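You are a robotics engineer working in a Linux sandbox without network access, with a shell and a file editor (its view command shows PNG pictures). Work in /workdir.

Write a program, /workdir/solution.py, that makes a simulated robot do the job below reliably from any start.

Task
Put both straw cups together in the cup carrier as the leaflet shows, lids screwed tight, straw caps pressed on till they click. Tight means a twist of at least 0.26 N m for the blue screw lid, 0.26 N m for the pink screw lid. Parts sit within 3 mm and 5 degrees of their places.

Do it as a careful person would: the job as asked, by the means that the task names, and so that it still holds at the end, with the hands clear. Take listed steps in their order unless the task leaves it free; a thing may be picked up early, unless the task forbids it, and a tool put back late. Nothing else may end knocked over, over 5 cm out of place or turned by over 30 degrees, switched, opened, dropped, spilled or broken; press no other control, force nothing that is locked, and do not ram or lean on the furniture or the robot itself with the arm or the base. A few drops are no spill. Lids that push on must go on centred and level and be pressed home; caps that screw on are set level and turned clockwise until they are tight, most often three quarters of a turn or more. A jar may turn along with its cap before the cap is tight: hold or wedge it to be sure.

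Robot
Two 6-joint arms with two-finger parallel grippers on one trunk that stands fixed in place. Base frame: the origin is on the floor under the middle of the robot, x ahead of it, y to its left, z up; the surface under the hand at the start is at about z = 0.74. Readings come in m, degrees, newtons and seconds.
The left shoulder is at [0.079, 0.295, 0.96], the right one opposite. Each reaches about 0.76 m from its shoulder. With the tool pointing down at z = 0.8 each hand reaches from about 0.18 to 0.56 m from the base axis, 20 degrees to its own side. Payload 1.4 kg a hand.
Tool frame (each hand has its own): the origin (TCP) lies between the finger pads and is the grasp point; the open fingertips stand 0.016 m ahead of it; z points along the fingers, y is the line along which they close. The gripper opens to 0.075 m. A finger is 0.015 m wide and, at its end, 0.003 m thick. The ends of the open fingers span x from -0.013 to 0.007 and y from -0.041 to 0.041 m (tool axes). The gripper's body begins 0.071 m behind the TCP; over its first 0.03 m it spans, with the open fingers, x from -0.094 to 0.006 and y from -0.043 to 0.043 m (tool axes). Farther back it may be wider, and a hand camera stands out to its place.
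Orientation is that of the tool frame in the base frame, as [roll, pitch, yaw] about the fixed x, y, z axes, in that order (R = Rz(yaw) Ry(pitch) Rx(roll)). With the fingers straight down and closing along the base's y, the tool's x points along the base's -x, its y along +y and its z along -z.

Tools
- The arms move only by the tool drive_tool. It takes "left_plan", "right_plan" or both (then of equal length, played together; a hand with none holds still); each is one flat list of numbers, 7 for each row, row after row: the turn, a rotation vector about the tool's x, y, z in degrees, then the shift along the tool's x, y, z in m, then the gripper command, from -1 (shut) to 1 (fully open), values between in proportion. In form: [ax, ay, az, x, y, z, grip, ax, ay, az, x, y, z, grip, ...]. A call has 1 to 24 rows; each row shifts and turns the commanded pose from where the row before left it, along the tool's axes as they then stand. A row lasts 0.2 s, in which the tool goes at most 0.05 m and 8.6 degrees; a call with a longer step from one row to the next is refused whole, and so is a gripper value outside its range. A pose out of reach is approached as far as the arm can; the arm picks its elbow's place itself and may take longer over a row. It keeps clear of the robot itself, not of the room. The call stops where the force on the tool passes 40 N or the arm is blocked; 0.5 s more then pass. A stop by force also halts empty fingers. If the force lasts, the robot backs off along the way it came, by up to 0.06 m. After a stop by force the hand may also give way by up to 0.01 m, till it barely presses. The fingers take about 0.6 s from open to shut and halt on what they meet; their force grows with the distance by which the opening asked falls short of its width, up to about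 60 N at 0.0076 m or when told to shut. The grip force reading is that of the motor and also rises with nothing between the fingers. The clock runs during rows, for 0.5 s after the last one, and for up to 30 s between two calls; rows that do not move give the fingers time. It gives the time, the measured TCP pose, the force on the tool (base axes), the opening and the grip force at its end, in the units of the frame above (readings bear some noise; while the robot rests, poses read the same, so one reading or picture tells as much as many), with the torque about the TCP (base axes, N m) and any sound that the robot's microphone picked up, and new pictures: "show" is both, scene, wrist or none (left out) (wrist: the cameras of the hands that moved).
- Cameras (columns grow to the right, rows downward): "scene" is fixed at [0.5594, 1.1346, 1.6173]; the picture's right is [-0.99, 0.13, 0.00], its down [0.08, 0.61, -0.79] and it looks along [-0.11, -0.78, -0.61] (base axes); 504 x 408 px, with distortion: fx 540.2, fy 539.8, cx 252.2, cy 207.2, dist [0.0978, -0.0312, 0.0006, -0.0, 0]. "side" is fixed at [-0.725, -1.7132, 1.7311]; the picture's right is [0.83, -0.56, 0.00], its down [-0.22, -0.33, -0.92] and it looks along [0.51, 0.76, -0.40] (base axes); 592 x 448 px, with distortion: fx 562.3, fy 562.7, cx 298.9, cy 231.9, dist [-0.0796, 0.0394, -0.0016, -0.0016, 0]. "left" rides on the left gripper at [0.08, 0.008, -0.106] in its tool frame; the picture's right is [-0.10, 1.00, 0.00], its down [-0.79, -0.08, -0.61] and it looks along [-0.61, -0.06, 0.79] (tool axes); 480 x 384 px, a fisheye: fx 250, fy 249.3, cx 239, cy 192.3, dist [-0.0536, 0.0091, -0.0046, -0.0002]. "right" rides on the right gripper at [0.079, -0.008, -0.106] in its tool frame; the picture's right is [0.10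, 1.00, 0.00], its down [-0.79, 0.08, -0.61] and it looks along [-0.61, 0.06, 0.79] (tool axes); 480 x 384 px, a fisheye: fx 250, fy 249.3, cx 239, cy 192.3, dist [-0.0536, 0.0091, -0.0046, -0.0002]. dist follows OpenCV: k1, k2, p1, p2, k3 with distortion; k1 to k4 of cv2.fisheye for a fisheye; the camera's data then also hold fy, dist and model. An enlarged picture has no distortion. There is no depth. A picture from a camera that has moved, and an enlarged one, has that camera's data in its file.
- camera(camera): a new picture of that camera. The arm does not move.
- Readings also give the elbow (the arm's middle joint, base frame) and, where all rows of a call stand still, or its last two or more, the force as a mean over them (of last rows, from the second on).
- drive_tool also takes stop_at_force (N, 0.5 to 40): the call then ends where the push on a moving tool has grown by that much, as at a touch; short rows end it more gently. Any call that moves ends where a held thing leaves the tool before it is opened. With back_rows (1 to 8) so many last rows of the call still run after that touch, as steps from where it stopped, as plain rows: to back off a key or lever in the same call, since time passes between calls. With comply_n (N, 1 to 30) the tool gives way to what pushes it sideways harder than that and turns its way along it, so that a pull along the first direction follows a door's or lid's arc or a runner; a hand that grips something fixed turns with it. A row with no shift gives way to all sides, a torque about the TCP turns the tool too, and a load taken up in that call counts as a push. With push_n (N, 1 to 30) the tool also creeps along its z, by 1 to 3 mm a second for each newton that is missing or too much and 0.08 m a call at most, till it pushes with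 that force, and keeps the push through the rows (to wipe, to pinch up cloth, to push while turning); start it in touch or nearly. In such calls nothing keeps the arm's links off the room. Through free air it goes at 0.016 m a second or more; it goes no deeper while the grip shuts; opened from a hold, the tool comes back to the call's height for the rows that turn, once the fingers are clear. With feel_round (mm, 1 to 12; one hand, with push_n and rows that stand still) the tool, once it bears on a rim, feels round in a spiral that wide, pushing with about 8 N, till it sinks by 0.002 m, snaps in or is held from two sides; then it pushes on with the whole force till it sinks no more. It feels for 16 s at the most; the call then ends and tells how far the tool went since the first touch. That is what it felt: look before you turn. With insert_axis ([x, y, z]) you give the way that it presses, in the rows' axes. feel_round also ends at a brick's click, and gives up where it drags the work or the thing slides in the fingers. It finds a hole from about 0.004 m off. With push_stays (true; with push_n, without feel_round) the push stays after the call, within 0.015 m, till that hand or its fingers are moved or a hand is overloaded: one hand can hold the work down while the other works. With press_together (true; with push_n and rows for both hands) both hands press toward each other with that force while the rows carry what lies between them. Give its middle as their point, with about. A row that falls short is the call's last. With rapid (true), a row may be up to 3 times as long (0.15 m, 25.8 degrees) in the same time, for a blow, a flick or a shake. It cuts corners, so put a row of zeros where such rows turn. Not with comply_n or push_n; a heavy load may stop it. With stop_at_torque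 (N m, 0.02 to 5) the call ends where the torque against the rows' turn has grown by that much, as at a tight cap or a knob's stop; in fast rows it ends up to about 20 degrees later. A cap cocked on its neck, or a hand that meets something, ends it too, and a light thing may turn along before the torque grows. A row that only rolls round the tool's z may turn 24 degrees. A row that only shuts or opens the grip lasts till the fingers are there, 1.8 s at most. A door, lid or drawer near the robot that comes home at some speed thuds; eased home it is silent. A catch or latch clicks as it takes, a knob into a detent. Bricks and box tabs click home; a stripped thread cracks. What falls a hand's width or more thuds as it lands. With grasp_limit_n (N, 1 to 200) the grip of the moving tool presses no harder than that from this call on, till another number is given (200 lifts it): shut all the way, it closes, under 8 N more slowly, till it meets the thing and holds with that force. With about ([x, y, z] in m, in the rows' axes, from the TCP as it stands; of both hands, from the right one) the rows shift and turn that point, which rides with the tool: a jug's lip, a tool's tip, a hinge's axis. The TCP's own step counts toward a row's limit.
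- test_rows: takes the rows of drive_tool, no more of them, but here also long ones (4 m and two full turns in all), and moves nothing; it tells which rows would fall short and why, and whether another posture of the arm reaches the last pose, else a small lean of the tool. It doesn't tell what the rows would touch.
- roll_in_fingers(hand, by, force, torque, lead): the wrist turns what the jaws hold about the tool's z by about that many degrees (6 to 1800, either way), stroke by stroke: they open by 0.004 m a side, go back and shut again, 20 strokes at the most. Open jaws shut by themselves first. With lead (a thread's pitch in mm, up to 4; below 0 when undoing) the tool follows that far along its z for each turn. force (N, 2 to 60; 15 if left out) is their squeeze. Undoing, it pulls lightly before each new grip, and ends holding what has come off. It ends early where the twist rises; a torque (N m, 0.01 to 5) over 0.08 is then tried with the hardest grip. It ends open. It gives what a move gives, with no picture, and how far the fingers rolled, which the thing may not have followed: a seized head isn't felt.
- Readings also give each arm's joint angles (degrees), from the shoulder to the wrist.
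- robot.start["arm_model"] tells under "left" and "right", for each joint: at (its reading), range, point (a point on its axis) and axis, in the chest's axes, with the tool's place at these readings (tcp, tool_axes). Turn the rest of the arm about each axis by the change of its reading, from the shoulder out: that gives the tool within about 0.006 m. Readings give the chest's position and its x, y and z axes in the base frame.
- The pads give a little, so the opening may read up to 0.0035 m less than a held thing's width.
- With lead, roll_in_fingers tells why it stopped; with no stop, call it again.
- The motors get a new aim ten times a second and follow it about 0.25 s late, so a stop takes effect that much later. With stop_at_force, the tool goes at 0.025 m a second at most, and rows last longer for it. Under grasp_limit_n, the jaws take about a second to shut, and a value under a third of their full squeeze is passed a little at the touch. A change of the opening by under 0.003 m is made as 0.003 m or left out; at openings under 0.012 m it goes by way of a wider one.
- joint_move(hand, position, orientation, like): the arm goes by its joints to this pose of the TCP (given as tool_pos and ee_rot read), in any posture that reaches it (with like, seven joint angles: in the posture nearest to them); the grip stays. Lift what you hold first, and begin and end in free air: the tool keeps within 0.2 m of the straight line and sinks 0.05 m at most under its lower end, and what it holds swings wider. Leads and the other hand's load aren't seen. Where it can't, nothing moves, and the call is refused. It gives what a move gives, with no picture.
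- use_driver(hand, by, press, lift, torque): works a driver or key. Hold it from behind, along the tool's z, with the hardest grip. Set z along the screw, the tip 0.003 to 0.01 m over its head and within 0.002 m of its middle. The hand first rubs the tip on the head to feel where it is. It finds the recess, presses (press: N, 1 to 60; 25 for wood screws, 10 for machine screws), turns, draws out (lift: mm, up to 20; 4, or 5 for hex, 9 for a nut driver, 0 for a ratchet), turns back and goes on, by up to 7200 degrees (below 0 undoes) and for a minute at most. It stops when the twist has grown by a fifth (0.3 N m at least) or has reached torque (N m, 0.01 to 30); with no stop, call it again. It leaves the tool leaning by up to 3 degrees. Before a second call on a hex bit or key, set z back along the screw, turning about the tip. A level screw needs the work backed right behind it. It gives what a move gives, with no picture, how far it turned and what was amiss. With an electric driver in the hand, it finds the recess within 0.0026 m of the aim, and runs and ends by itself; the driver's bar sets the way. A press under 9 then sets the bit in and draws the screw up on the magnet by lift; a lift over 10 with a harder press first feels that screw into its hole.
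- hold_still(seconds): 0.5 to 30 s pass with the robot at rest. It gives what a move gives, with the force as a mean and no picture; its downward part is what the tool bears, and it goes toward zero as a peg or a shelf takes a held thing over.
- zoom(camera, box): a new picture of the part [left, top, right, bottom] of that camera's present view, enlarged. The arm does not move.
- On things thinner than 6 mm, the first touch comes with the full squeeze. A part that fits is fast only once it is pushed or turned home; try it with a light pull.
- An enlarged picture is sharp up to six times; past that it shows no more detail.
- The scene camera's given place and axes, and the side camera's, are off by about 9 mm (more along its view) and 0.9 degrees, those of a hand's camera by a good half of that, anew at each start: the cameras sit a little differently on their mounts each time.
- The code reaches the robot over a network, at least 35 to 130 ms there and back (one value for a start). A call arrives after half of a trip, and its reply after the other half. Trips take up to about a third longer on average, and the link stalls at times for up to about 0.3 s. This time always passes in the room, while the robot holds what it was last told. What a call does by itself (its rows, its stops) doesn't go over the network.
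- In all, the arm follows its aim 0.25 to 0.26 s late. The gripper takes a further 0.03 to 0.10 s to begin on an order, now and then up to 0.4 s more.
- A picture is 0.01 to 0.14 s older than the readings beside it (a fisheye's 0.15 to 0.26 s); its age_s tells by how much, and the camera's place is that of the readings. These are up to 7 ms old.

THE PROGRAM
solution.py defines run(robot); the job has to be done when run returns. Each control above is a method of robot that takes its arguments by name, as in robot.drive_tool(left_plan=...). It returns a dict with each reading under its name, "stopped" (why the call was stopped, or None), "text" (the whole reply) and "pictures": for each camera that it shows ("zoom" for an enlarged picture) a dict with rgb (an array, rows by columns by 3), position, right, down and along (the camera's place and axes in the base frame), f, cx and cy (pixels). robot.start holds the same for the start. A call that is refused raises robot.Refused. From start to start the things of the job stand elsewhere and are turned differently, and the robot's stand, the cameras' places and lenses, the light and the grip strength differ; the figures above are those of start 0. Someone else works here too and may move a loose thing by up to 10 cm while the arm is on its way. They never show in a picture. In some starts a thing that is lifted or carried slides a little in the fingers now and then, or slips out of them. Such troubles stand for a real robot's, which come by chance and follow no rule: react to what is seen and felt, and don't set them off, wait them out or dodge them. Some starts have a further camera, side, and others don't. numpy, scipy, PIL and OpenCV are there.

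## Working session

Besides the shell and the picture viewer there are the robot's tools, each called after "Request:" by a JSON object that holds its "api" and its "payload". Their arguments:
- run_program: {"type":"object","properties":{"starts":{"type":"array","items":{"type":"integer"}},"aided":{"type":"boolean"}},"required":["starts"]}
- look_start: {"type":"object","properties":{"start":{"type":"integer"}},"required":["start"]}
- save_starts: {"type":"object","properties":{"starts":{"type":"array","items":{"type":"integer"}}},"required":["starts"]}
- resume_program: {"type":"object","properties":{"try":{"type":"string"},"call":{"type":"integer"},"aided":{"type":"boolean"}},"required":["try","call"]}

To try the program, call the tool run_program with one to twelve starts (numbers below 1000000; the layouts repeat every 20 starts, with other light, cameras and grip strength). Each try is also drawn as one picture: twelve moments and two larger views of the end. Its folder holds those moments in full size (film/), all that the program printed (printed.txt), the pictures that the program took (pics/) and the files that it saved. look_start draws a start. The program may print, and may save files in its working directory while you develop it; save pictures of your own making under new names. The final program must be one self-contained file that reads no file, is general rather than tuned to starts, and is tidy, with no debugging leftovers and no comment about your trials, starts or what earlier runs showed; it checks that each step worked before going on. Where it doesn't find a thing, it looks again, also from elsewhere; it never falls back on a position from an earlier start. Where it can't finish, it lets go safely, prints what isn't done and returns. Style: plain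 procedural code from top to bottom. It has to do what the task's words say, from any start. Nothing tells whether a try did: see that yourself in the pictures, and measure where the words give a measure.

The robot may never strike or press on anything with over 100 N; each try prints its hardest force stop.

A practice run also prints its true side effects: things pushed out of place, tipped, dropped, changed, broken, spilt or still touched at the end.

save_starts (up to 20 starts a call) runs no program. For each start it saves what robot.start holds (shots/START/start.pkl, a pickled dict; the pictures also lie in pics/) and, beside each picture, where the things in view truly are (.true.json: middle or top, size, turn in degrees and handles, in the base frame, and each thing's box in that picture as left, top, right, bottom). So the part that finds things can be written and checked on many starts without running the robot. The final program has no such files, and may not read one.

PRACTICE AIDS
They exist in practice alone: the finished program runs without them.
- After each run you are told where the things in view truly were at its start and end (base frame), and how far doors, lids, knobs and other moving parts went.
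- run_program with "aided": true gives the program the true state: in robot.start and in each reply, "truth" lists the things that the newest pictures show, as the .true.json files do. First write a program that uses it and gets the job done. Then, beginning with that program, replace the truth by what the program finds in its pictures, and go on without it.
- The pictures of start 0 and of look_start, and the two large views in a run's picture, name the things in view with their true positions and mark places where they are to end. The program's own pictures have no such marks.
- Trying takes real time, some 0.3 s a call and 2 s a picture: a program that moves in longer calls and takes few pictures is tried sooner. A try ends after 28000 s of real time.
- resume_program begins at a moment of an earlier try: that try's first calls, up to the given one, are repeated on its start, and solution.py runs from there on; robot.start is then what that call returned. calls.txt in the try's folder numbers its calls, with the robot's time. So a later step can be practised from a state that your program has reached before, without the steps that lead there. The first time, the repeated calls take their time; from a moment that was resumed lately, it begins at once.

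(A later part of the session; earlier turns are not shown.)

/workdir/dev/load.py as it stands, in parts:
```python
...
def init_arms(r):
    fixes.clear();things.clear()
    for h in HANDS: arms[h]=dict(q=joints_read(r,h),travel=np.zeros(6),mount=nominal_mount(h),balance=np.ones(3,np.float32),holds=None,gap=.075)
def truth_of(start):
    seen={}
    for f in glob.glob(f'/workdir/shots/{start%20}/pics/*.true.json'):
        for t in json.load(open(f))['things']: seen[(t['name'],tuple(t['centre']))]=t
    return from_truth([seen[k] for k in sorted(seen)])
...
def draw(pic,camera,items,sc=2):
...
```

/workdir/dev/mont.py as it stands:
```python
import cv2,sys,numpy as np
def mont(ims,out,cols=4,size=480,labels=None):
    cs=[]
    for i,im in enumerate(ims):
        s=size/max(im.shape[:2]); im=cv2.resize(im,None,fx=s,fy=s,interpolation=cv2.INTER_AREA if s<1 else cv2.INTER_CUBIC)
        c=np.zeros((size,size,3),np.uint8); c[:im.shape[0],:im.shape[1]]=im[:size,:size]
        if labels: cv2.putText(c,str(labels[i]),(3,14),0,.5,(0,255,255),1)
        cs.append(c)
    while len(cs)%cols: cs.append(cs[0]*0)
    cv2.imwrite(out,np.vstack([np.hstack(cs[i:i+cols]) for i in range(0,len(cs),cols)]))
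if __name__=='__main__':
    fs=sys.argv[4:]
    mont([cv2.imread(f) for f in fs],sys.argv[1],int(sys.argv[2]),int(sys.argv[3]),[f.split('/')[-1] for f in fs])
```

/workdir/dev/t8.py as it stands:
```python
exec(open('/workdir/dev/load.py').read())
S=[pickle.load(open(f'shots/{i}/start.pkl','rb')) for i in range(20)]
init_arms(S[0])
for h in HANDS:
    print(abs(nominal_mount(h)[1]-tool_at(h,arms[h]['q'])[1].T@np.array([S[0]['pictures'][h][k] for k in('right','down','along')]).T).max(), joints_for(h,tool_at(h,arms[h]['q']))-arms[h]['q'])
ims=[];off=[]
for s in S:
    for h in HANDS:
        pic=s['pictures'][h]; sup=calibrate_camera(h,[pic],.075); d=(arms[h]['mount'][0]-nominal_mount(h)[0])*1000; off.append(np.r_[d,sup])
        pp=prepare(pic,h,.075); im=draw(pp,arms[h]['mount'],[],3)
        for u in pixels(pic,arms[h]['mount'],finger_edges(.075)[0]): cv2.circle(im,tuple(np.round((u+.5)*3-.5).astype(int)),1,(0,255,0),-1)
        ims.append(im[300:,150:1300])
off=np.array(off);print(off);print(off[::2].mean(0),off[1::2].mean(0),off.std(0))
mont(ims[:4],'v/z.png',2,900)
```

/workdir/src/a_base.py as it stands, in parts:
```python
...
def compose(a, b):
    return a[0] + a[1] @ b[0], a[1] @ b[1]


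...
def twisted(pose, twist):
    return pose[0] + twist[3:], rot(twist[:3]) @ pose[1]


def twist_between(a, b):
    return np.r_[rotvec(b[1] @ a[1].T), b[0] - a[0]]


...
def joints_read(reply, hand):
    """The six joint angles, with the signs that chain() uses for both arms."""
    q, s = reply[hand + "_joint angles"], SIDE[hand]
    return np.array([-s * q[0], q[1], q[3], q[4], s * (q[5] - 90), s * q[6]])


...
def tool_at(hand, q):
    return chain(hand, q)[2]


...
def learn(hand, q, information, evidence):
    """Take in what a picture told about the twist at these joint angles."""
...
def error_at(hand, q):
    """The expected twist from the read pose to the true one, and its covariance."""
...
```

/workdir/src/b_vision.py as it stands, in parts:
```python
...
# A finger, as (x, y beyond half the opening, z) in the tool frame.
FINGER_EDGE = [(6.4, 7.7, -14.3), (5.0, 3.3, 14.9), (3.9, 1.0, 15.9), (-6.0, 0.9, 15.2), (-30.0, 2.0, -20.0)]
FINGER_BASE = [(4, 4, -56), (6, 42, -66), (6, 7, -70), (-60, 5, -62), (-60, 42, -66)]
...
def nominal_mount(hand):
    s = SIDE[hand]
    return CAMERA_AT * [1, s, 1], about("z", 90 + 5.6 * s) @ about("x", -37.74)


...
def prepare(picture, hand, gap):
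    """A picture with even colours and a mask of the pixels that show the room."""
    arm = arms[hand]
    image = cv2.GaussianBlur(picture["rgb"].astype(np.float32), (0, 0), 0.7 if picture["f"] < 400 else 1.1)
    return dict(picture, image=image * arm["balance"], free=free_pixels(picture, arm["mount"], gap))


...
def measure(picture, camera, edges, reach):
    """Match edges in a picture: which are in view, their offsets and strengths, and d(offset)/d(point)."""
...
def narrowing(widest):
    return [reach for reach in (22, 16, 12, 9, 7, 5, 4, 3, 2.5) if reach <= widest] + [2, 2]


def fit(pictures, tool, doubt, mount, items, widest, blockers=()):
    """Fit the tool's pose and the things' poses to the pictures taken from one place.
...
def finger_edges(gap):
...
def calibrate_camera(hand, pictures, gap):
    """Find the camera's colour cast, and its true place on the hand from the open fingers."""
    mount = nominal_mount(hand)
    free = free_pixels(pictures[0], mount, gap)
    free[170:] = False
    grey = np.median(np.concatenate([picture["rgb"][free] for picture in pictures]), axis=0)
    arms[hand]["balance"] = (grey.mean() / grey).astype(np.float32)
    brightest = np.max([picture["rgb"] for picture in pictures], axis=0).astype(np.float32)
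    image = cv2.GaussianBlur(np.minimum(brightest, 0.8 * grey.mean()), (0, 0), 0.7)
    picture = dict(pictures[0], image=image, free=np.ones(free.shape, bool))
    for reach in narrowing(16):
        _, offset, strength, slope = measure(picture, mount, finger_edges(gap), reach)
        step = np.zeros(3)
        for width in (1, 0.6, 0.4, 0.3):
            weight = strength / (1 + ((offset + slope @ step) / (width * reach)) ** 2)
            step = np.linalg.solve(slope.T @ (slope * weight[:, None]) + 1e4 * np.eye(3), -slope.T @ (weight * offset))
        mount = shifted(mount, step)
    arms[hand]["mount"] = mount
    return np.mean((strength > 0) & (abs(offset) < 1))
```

View /workdir/v/z.png

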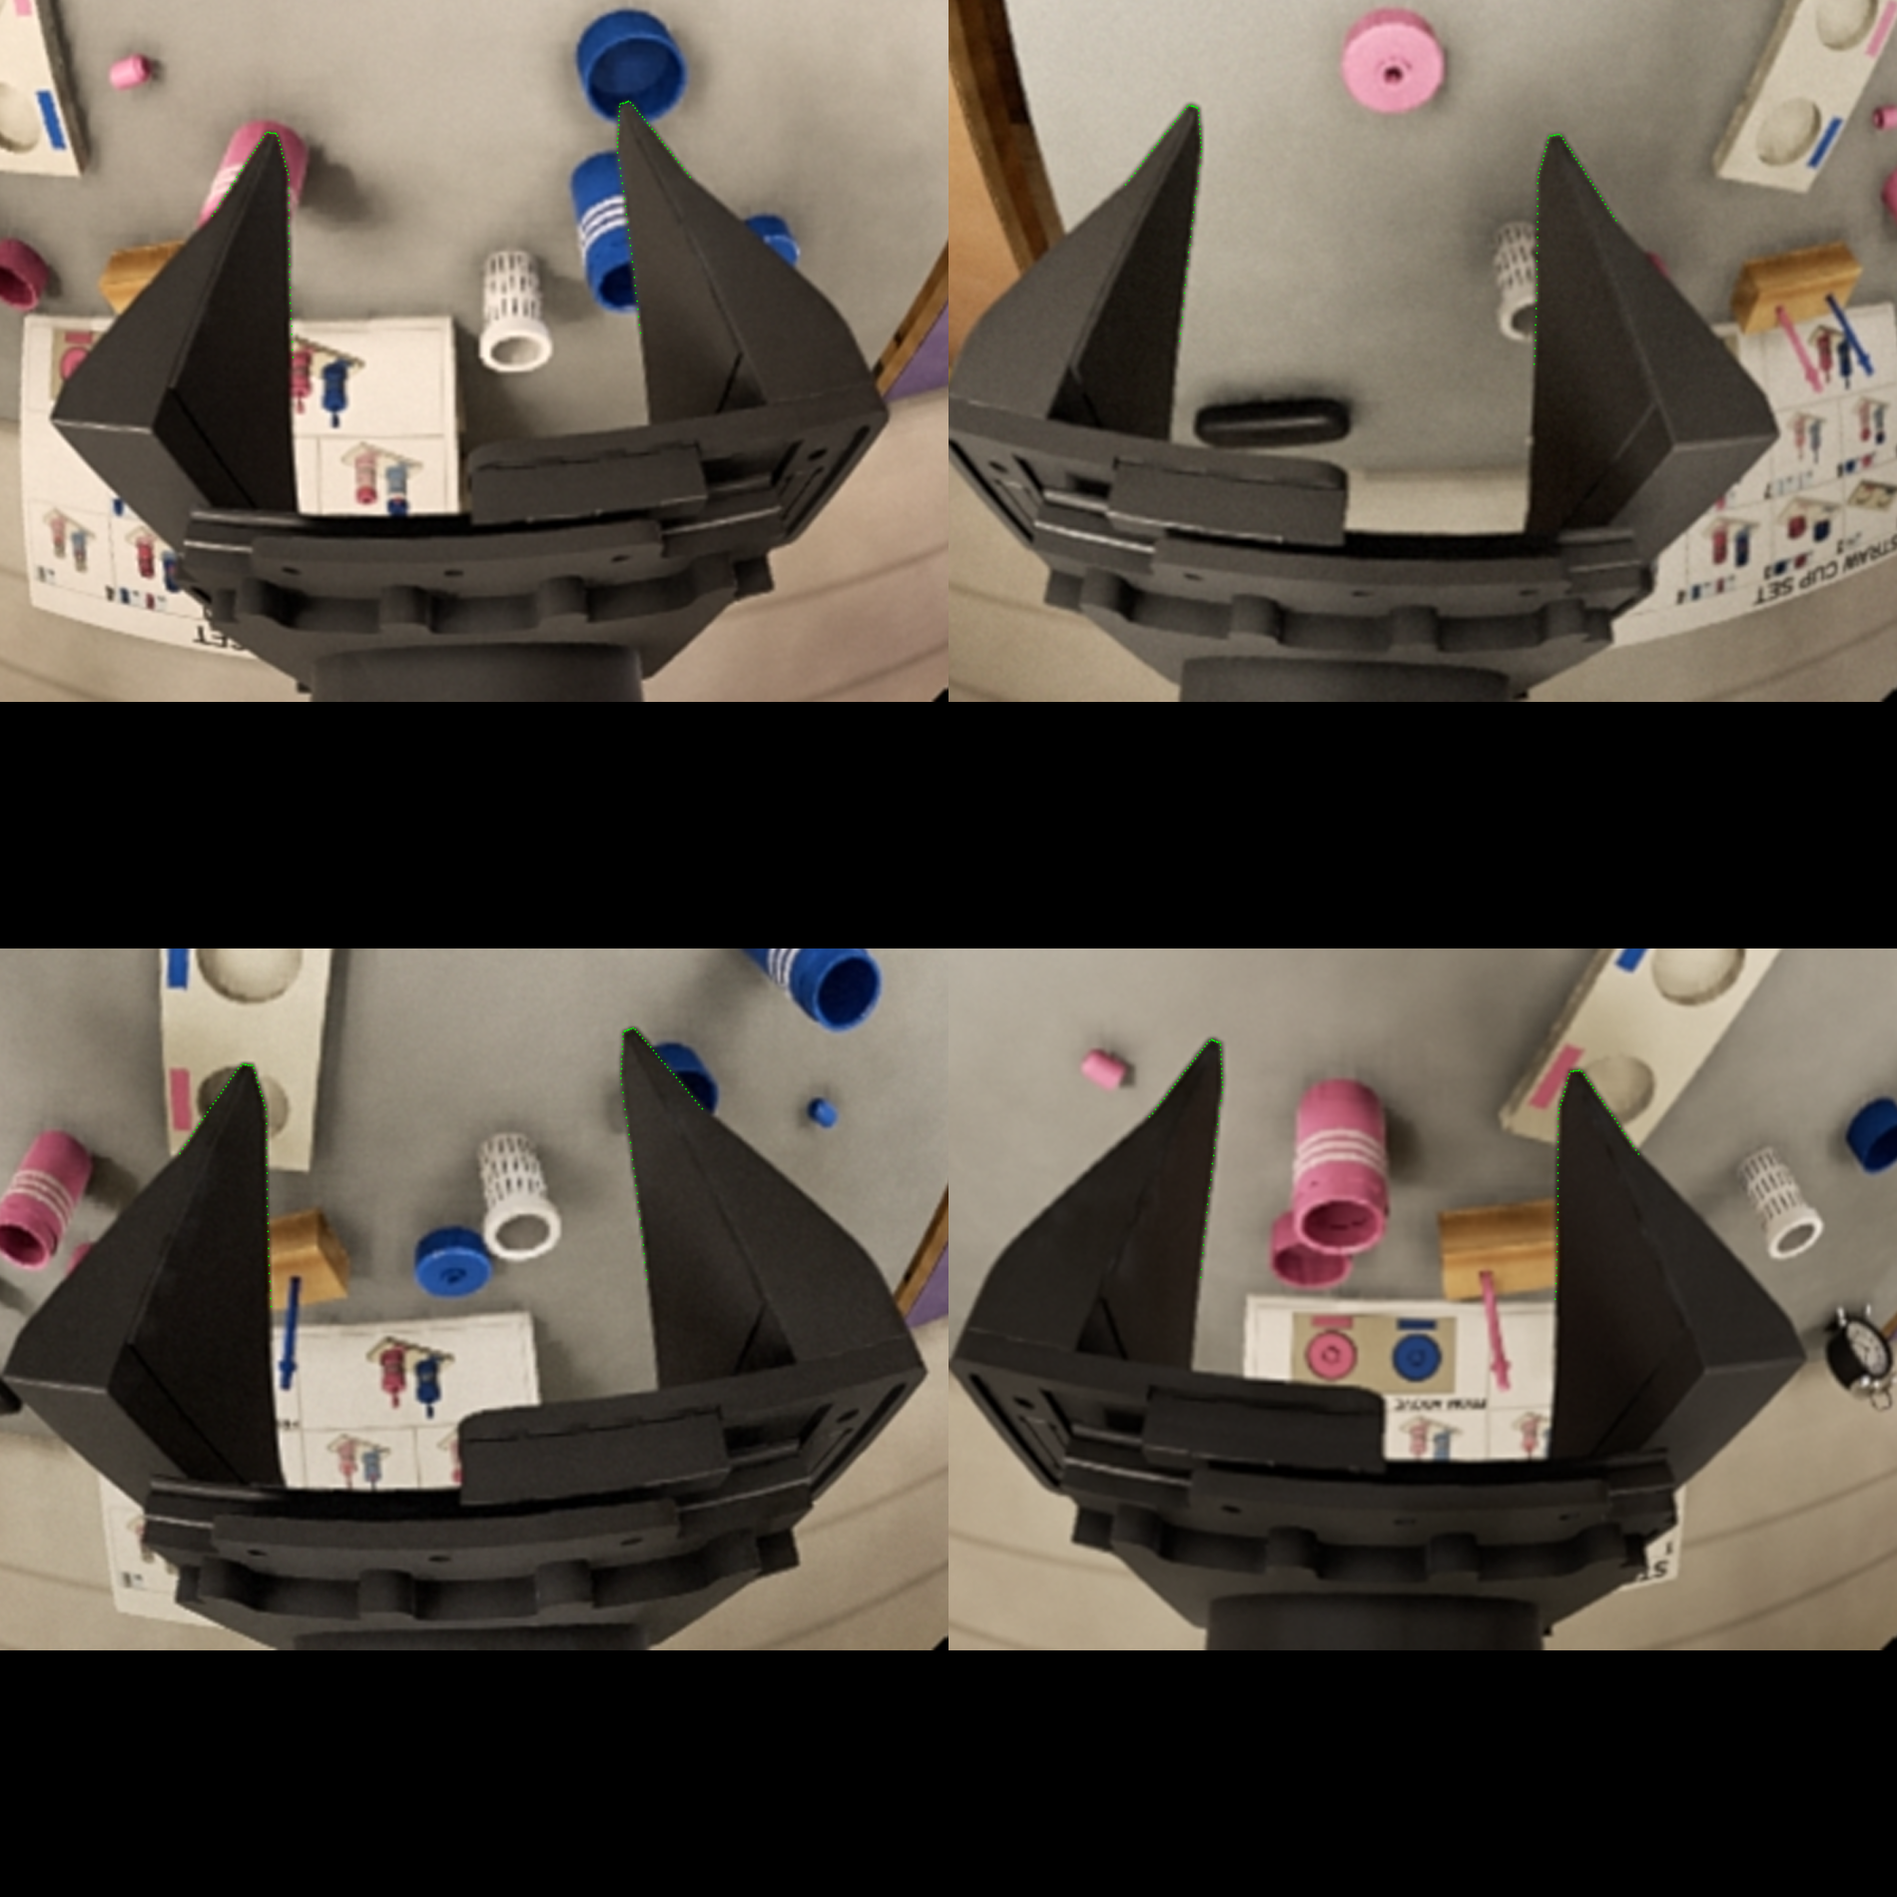

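```bash
cd /workdir && python3 - <<'EOF'
s=open('src/b_vision.py').read()
s=s.replace("FINGER_EDGE = [(6.4, 7.7, -14.3), (5.0, 3.3, 14.9), (3.9, 1.0, 15.9), (-6.0, 0.9, 15.2), (-30.0, 2.0, -20.0)]","FINGER_EDGE = [(7.3, 7.3, -14.4), (7.6, 1.85, 13.6), (5.8, 0.2, 15.4), (-5.5, 0.0, 14.6), (-33.1, 0.9, -17.3)]")
old=s[s.index("    for reach in narrowing(16):\n        _, offset"):]
new='''    edges, total = finger_edges(gap), np.zeros(6)
    prior = np.diag(np.r_[np.radians([0.35] * 3), [0.004] * 3] ** -2.0)
    for reach in narrowing(16):
        seen, offset, strength, slope = measure(picture, mount, edges, reach)
        J, step = -np.c_[np.cross(edges[0][seen] - mount[0], slope), slope], np.zeros(6)
        for width in (1, 0.6, 0.4, 0.3):
            weight = strength / (1 + ((offset - J @ step) / (width * reach)) ** 2) / (0.25 * reach) ** 2
            step = np.linalg.solve(J.T @ (J * weight[:, None]) + prior, J.T @ (weight * offset) - prior @ total)
        mount, total = twisted(mount, step), total + step
    arms[hand]["mount"] = mount
    return np.mean((strength > 0) & (abs(offset) < 1))


'''
s=s.replace(old,new)
open('src/b_vision.py','w').write(s)
EOF
python3 dev/t8.py | tail -44
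cat > dev/t10.py <<'EOF'
exec(open('/workdir/dev/load.py').read())
import copy
S=pickle.load(open('shots/5/start.pkl','rb')); init_arms(S)
T=truth_of(5); print(list(T))
log=pickle.load(open('runs/004_start5/log.pkl','rb'))
stops=[]
for r in log:
    if 'right_tool_pos' in r and 'right' in r['pictures']: stops.append(dict(r=r,pics=[r['pictures']['right']]))
    elif 'zoom' in r['pictures'] and r.get('name') not in('hand','fingers'): stops[-1]['pics'].append(r['pictures']['zoom'])
h='right'
print(calibrate_camera(h,[s['pics'][0] for s in stops[:4]],.075),(arms[h]['mount'][0]-nominal_mount(h)[0])*1000)
ims=[]
for s in stops[:12]:
    t0=time.time()
    q=joints_read(s['r'],h); arms[h]['travel']+=abs(q-arms[h]['q']); arms[h]['q']=q
    e,P=error_at(h,q); read=tool_at(h,q); tool=twisted(read,e)
    pics=[prepare(p,h,s['r']['right_finger_gap']) for p in s['pics']]
    items=[dict(t,name=n,doubt=np.diag(np.r_[1e-4,1e-4,.01 if t['kind'] in('carrier','stand','cap') else 1e-4,5e-4,5e-4,1e-4]**2)) for n,t in T.items() if t['kind']!='leaflet']
    new,info=fit(pics[:1],tool,P,arms[h]['mount'],items,22 if not fixes else 9,[T['leaflet']] if 'leaflet' in T else [])
    tw=twist_between(read,new); d=twist_between(tool,new)
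    # evidence: information * (measured twist)
    post=np.linalg.inv(info+np.linalg.inv(P))
    ev=np.linalg.solve(post,tw)-np.linalg.solve(P,e)
    learn(h,q,info,ev)
    f=lambda t:np.r_[np.degrees(t[:3]),t[3:]*1000]
    print('twist',f(tw),'innov',f(d),'prior sd',f(np.sqrt(np.diag(P))),'post',f(np.sqrt(np.diag(post))),'%.1fs'%(time.time()-t0))
    print('    ',[(i['name'],i['shown'],round(i['support'],2)) for i in items if i['shown']>5])
    ims.append(draw(pics[0],compose(new,arms[h]['mount']),items,2))
mont(ims[:6],'v/z.png',2,960)
EOF
python3 dev/t10.py
```

```text
0.0017554282859796044 [ 0.    -0.    -0.001  0.001  0.    -0.   ]
0.0011782873457868474 [-0.    -0.    -0.001  0.001  0.     0.   ]
[[ 2.454 -1.613 -2.162  0.75 ]
 [ 1.841  2.623  1.355  0.992]
 [-6.018 -0.126  5.987  0.859]
 [-0.352 -0.851 -0.279  1.   ]
 [ 5.266 -2.173 -1.689  0.867]
 [ 2.939  0.424  0.592  1.   ]
 [ 0.964 -2.519  3.155  0.969]
 [-0.172 -4.85  -0.669  0.992]
 [-1.072  3.733 -6.007  0.969]
 [ 5.219 -3.248 -2.264  0.25 ]
 [ 2.673 -1.059  2.599  1.   ]
 [-2.883  0.772 -1.223  0.984]
 [-7.398 -1.572  0.739  0.992]
 [ 2.928 -1.169 -6.418  1.   ]
 [-1.406 -0.663  1.771  0.961]
 [ 6.697 -2.944 -7.568  1.   ]
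 [-8.646  0.19   9.399  0.992]
 [-0.489  1.965 -1.395  1.   ]
 [-3.062 -1.249  2.868  0.984]
 [ 3.841 -0.099  0.873  0.93 ]
 [ 3.047  0.516 -4.293  1.   ]
 [ 2.016 -0.296  3.009  1.   ]
 [-7.863 -5.796  1.141  1.   ]
 [-2.044  1.778  2.268  0.953]
 [-6.471  2.66   4.803  1.   ]
 [ 1.822 -2.215 -5.779  1.   ]
 [ 0.43  -6.533 -1.423  0.945]
 [ 0.229 -2.425 -5.065  0.977]
 [-2.589 -1.149 -2.366  0.875]
 [ 1.56   4.951  4.979  1.   ]
 [ 0.263  0.391 -3.653  0.789]
 [ 7.162  0.516 -8.093  0.797]
 [-2.261 -0.54  -1.591  1.   ]
 [ 1.733 -2.655  7.36   0.984]
 [ 2.639 -1.809 -0.291  1.   ]
 [-2.378  2.95   4.604  0.969]
 [ 3.206  1.341 -8.728  1.   ]
 [ 1.118 -4.84  -7.315  1.   ]
 [-3.199 -2.012  0.869  0.93 ]
 [-3.116 -1.83   4.902  0.969]]
[-1.452 -0.999  0.056  0.944] [ 1.384 -0.572 -0.806  0.94 ] [3.787 2.453 4.362 0.128]
['blue bumper', 'blue cup', 'blue lid', 'blue straw', 'blue cap', 'carrier', 'basket 1', 'basket 2', 'pink bumper', 'pink cup', 'pink lid', 'pink straw', 'pink cap', 'stand']
1.0 [-3.294 -0.463 -1.105]
twist [ 1.172  0.42  -2.675  0.846  2.572  2.588] innov [ 1.172  0.42  -2.675  0.846  2.572  2.588] prior sd [ 2.321  2.85   4.527 28.795 22.981  9.643] post [0.051 0.09  0.048 0.402 0.302 0.334] 0.2s
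     [('blue bumper', np.int64(145), np.float64(0.92)), ('blue cup', np.int64(23), np.float64(1.0)), ('blue lid', np.int64(75), np.float64(0.65)), ('carrier', np.int64(276), np.float64(0.93)), ('basket 1', np.int64(140), np.float64(0.87)), ('basket 2', np.int64(162), np.float64(0.44)), ('pink bumper', np.int64(146), np.float64(0.81)), ('pink cup', np.int64(234), np.float64(0.61)), ('pink lid', np.int64(130), np.float64(0.72)), ('pink straw', np.int64(26), np.float64(0.58)), ('stand', np.int64(25), np.float64(0.84))]
twist [ 1.337  0.531 -2.561  1.348  3.022 -0.126] innov [ 0.168  0.159  0.098  0.813  1.645 -2.695] prior sd [0.352 0.547 0.465 2.419 3.234 2.448] post [0.056 0.074 0.052 0.309 0.279 0.267] 0.1s
     [('blue bumper', np.int64(50), np.float64(0.96)), ('blue cap', np.int64(41), np.float64(0.93)), ('carrier', np.int64(332), np.float64(0.95)), ('basket 1', np.int64(88), np.float64(1.0)), ('basket 2', np.int64(37), np.float64(0.05)), ('pink bumper', np.int64(146), np.float64(0.93)), ('pink cup', np.int64(224), np.float64(0.65)), ('pink lid', np.int64(130), np.float64(0.62)), ('pink cap', np.int64(28), np.float64(0.5)), ('stand', np.int64(13), np.float64(1.0))]
twist [ 1.753  0.498 -2.555  2.516  3.798  0.051] innov [ 0.367  0.287 -0.013 -0.015  0.652  1.058] prior sd [0.34  0.462 0.437 2.562 2.172 2.148] post [0.079 0.089 0.081 0.366 0.299 0.288] 0.1s
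     [('blue straw', np.int64(19), np.float64(0.89)), ('carrier', np.int64(92), np.float64(1.0)), ('basket 1', np.int64(121), np.float64(0.82)), ('pink bumper', np.int64(146), np.float64(0.96)), ('pink cup', np.int64(229), np.float64(0.68)), ('pink lid', np.int64(14), np.float64(0.36)), ('pink straw', np.int64(85), np.float64(0.68)), ('stand', np.int64(40), np.float64(0.78))]
twist [ 1.904  0.858 -2.633  0.586  1.776 -0.067] innov [-0.054  0.314 -0.28  -1.365 -1.728  0.068] prior sd [0.248 0.319 0.399 1.189 1.598 1.434] post [0.071 0.096 0.069 0.335 0.294 0.295] 0.1s
     [('blue straw', np.int64(86), np.float64(0.7)), ('blue cap', np.int64(42), np.float64(0.88)), ('carrier', np.int64(139), np.float64(1.0)), ('basket 1', np.int64(12), np.float64(1.0)), ('pink bumper', np.int64(146), np.float64(0.84)), ('pink cup', np.int64(218), np.float64(0.67)), ('pink straw', np.int64(85), np.float64(0.62)), ('stand', np.int64(40), np.float64(0.85))]
twist [ 2.023  1.227 -2.332 -1.174 -0.513 -1.321] innov [-0.204  0.405 -0.284 -1.451 -2.502 -0.715] prior sd [0.41  0.513 0.498 2.088 2.378 2.384] post [0.071 0.082 0.094 0.4   0.338 0.257] 0.1s
     [('blue straw', np.int64(87), np.float64(0.85)), ('blue cap', np.int64(42), np.float64(0.88)), ('carrier', np.int64(62), np.float64(1.0)), ('pink cup', np.int64(188), np.float64(0.64)), ('pink straw', np.int64(85), np.float64(0.66)), ('pink cap', np.int64(40), np.float64(0.55)), ('stand', np.int64(40), np.float64(0.78))]
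twist [ 2.126  1.205 -2.185 -0.926 -0.811 -0.535] innov [ 0.059 -0.063  0.065  0.004 -0.241  1.249] prior sd [0.156 0.338 0.199 1.325 1.089 1.735] post [0.073 0.08  0.085 0.358 0.326 0.267] 0.1s
     [('blue straw', np.int64(85), np.float64(0.85)), ('blue cap', np.int64(42), np.float64(0.9)), ('carrier', np.int64(17), np.float64(1.0)), ('pink cup', np.int64(70), np.float64(0.94)), ('pink straw', np.int64(85), np.float64(0.44)), ('pink cap', np.int64(42), np.float64(0.71)), ('stand', np.int64(39), np.float64(0.95))]
twist [ 1.539  1.329 -2.455 -0.934 -0.836 -0.793] innov [-0.141 -0.026 -0.229  0.242 -0.066 -0.692] prior sd [0.225 0.329 0.338 1.264 1.749 1.654] post [0.049 0.071 0.056 0.334 0.262 0.235] 0.1s
     [('blue bumper', np.int64(17), np.float64(1.0)), ('blue lid', np.int64(10), np.float64(0.9)), ('blue straw', np.int64(79), np.float64(0.75)), ('blue cap', np.int64(42), np.float64(0.67)), ('carrier', np.int64(245), np.float64(1.0)), ('basket 2', np.int64(160), np.float64(0.42)), ('pink cup', np.int64(190), np.float64(0.65)), ('pink straw', np.int64(85), np.float64(0.81)), ('pink cap', np.int64(42), np.float64(0.57)), ('stand', np.int64(55), np.float64(0.95))]
twist [ 1.017  1.863 -2.472 -1.589 -2.221 -0.892] innov [-0.071  0.344  0.066 -0.388 -0.418 -0.499] prior sd [0.304 0.378 0.399 1.675 1.911 1.784] post [0.036 0.066 0.055 0.28  0.232 0.144] 0.1s
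     [('blue bumper', np.int64(62), np.float64(0.87)), ('blue lid', np.int64(34), np.float64(1.0)), ('blue straw', np.int64(86), np.float64(0.83)), ('blue cap', np.int64(20), np.float64(0.8)), ('carrier', np.int64(262), np.float64(1.0)), ('basket 2', np.int64(162), np.float64(0.37)), ('pink cup', np.int64(144), np.float64(0.73)), ('pink straw', np.int64(16), np.float64(0.88)), ('pink cap', np.int64(41), np.float64(0.56)), ('stand', np.int64(52), np.float64(0.96))]
twist [ 0.442  1.953 -2.362 -1.643 -4.126 -2.407] innov [-0.119  0.011  0.11  -0.522 -1.071 -1.707] prior sd [0.199 0.315 0.28  1.555 1.699 1.201] post [0.048 0.074 0.056 0.3   0.278 0.163] 0.1s
     [('blue bumper', np.int64(146), np.float64(0.77)), ('blue lid', np.int64(128), np.float64(0.82)), ('blue straw', np.int64(82), np.float64(0.85)), ('blue cap', np.int64(41), np.float64(0.93)), ('carrier', np.int64(248), np.float64(0.94)), ('basket 2', np.int64(46), np.float64(0.52)), ('pink straw', np.int64(85), np.float64(0.86)), ('pink cap', np.int64(42), np.float64(0.57)), ('stand', np.int64(41), np.float64(0.8))]
twist [ 0.789  2.366 -1.763 -2.505 -3.093 -4.198] innov [-0.096  0.091  0.161 -1.533  2.078 -1.347] prior sd [0.351 0.483 0.371 2.043 2.058 2.761] post [0.036 0.116 0.077 0.31  0.313 0.11 ] 0.1s
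     [('blue lid', np.int64(19), np.float64(0.95)), ('blue straw', np.int64(87), np.float64(0.71)), ('blue cap', np.int64(40), np.float64(0.7)), ('carrier', np.int64(39), np.float64(1.0)), ('basket 2', np.int64(125), np.float64(0.5)), ('stand', np.int64(21), np.float64(0.52))]
twist [ 0.108  1.262 -2.534 -0.129 -1.038  0.101] innov [ 0.001 -0.286  0.059  1.22   1.35   0.748] prior sd [0.304 0.448 0.362 1.813 1.569 1.651] post [0.063 0.091 0.053 0.316 0.321 0.202] 0.1s
     [('blue bumper', np.int64(146), np.float64(0.79)), ('blue cup', np.int64(91), np.float64(0.49)), ('blue lid', np.int64(129), np.float64(0.78)), ('blue cap', np.int64(42), np.float64(0.88)), ('carrier', np.int64(316), np.float64(0.98)), ('basket 1', np.int64(11), np.float64(1.0)), ('pink cup', np.int64(230), np.float64(0.68)), ('pink lid', np.int64(29), np.float64(0.28)), ('stand', np.int64(15), np.float64(1.0))]
twist [ 0.08   1.327 -2.543 -0.156 -1.009 -0.207] innov [-0.03   0.064 -0.009 -0.025  0.032 -0.3  ] prior sd [0.063 0.093 0.053 0.317 0.322 0.245] post [0.046 0.071 0.038 0.24  0.237 0.154] 0.1s
     [('blue bumper', np.int64(146), np.float64(0.82)), ('blue cup', np.int64(91), np.float64(0.49)), ('blue lid', np.int64(129), np.float64(0.78)), ('blue cap', np.int64(42), np.float64(0.9)), ('carrier', np.int64(317), np.float64(0.98)), ('basket 1', np.int64(11), np.float64(1.0)), ('pink cup', np.int64(230), np.float64(0.7)), ('pink lid', np.int64(29), np.float64(0.17)), ('stand', np.int64(16), np.float64(1.0))]
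```

View /workdir/v/z.png

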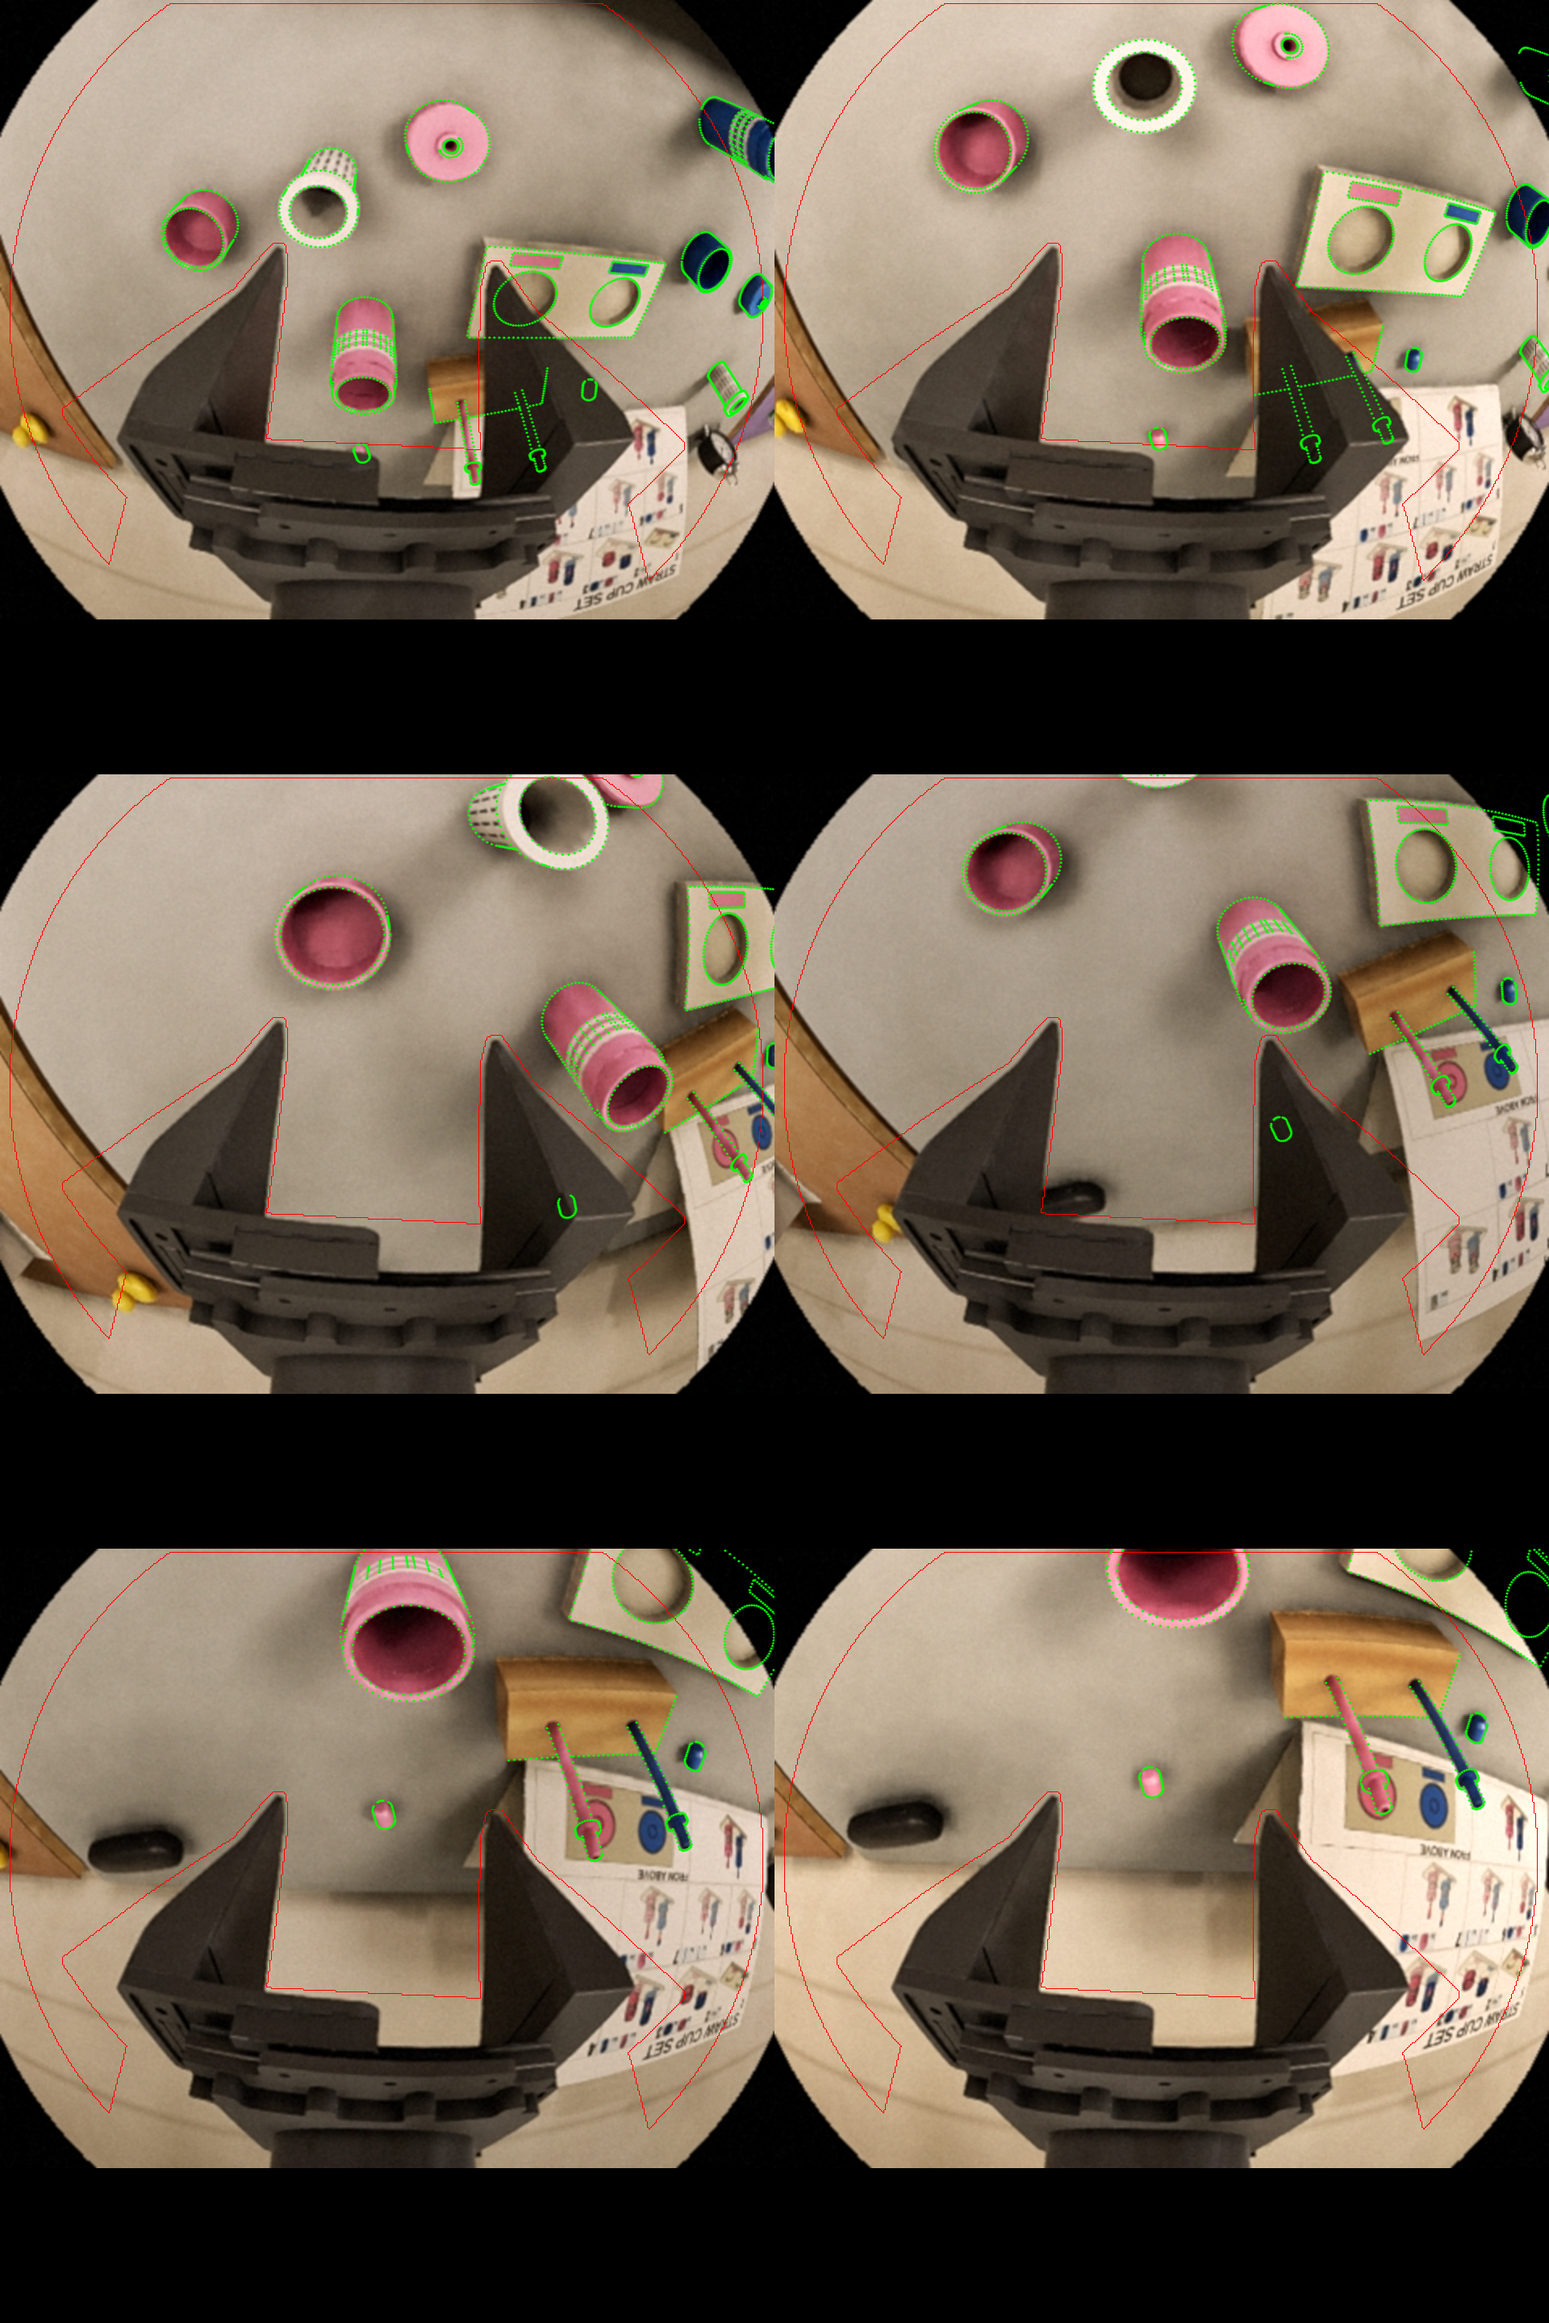

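```bash
cd /workdir && cat > dev/t11.py <<'EOF'
exec(open('/workdir/dev/load.py').read())
S=pickle.load(open('shots/5/start.pkl','rb')); init_arms(S)
T=truth_of(5)
log=pickle.load(open('runs/004_start5/log.pkl','rb'))
stops=[]
for r in log:
    if 'right_tool_pos' in r and 'right' in r['pictures']: stops.append(dict(r=r,pics=[r['pictures']['right']],names=['']))
    elif 'zoom' in r['pictures'] and r.get('name') not in('hand','fingers'): stops[-1]['pics'].append(r['pictures']['zoom']); stops[-1]['names'].append(r['name'])
h='right'
calibrate_camera(h,[s['pics'][0] for s in stops[:4]],.075)
ims={}
for k,s in enumerate(stops[:10]):
    q=joints_read(s['r'],h); arms[h]['travel']+=abs(q-arms[h]['q']); arms[h]['q']=q
    e,P=error_at(h,q); read=tool_at(h,q); tool=twisted(read,e)
    pics=[prepare(p,h,s['r']['right_finger_gap']) for p in s['pics']]
    items=[dict(t,name=n,doubt=np.diag(np.r_[1e-4,1e-4,.01 if t['kind'] in('carrier','stand','cap') else 1e-4,5e-4,5e-4,1e-5]**2)) for n,t in T.items() if t['kind']!='leaflet']
    new,info=fit(pics[:1],tool,P,arms[h]['mount'],items,22 if not fixes else 9)
    tw=twist_between(read,new); post=np.linalg.inv(info+np.linalg.inv(P))
    learn(h,q,info,np.linalg.solve(post,tw)-np.linalg.solve(P,e))
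    for p,n in zip(pics[1:],s['names'][1:]): ims.setdefault(n,[]).append(draw(p,compose(new,arms[h]['mount']),items,1))
print({k:len(v) for k,v in ims.items()})
mont([ims['lid'][0],ims['lid'][1],ims['basket'][0],ims['cup'][0],ims['cup'][1],ims['bumper'][0],ims['straw'][1],ims['cap'][1],ims['pocket'][0]],'v/z.png',3,480)
EOF
python3 dev/t11.py
```

```text
{'lid': 2, 'basket': 2, 'bumper': 2, 'cup': 3, 'straw': 5, 'pocket': 1, 'carrier': 1, 'cap': 2}
```

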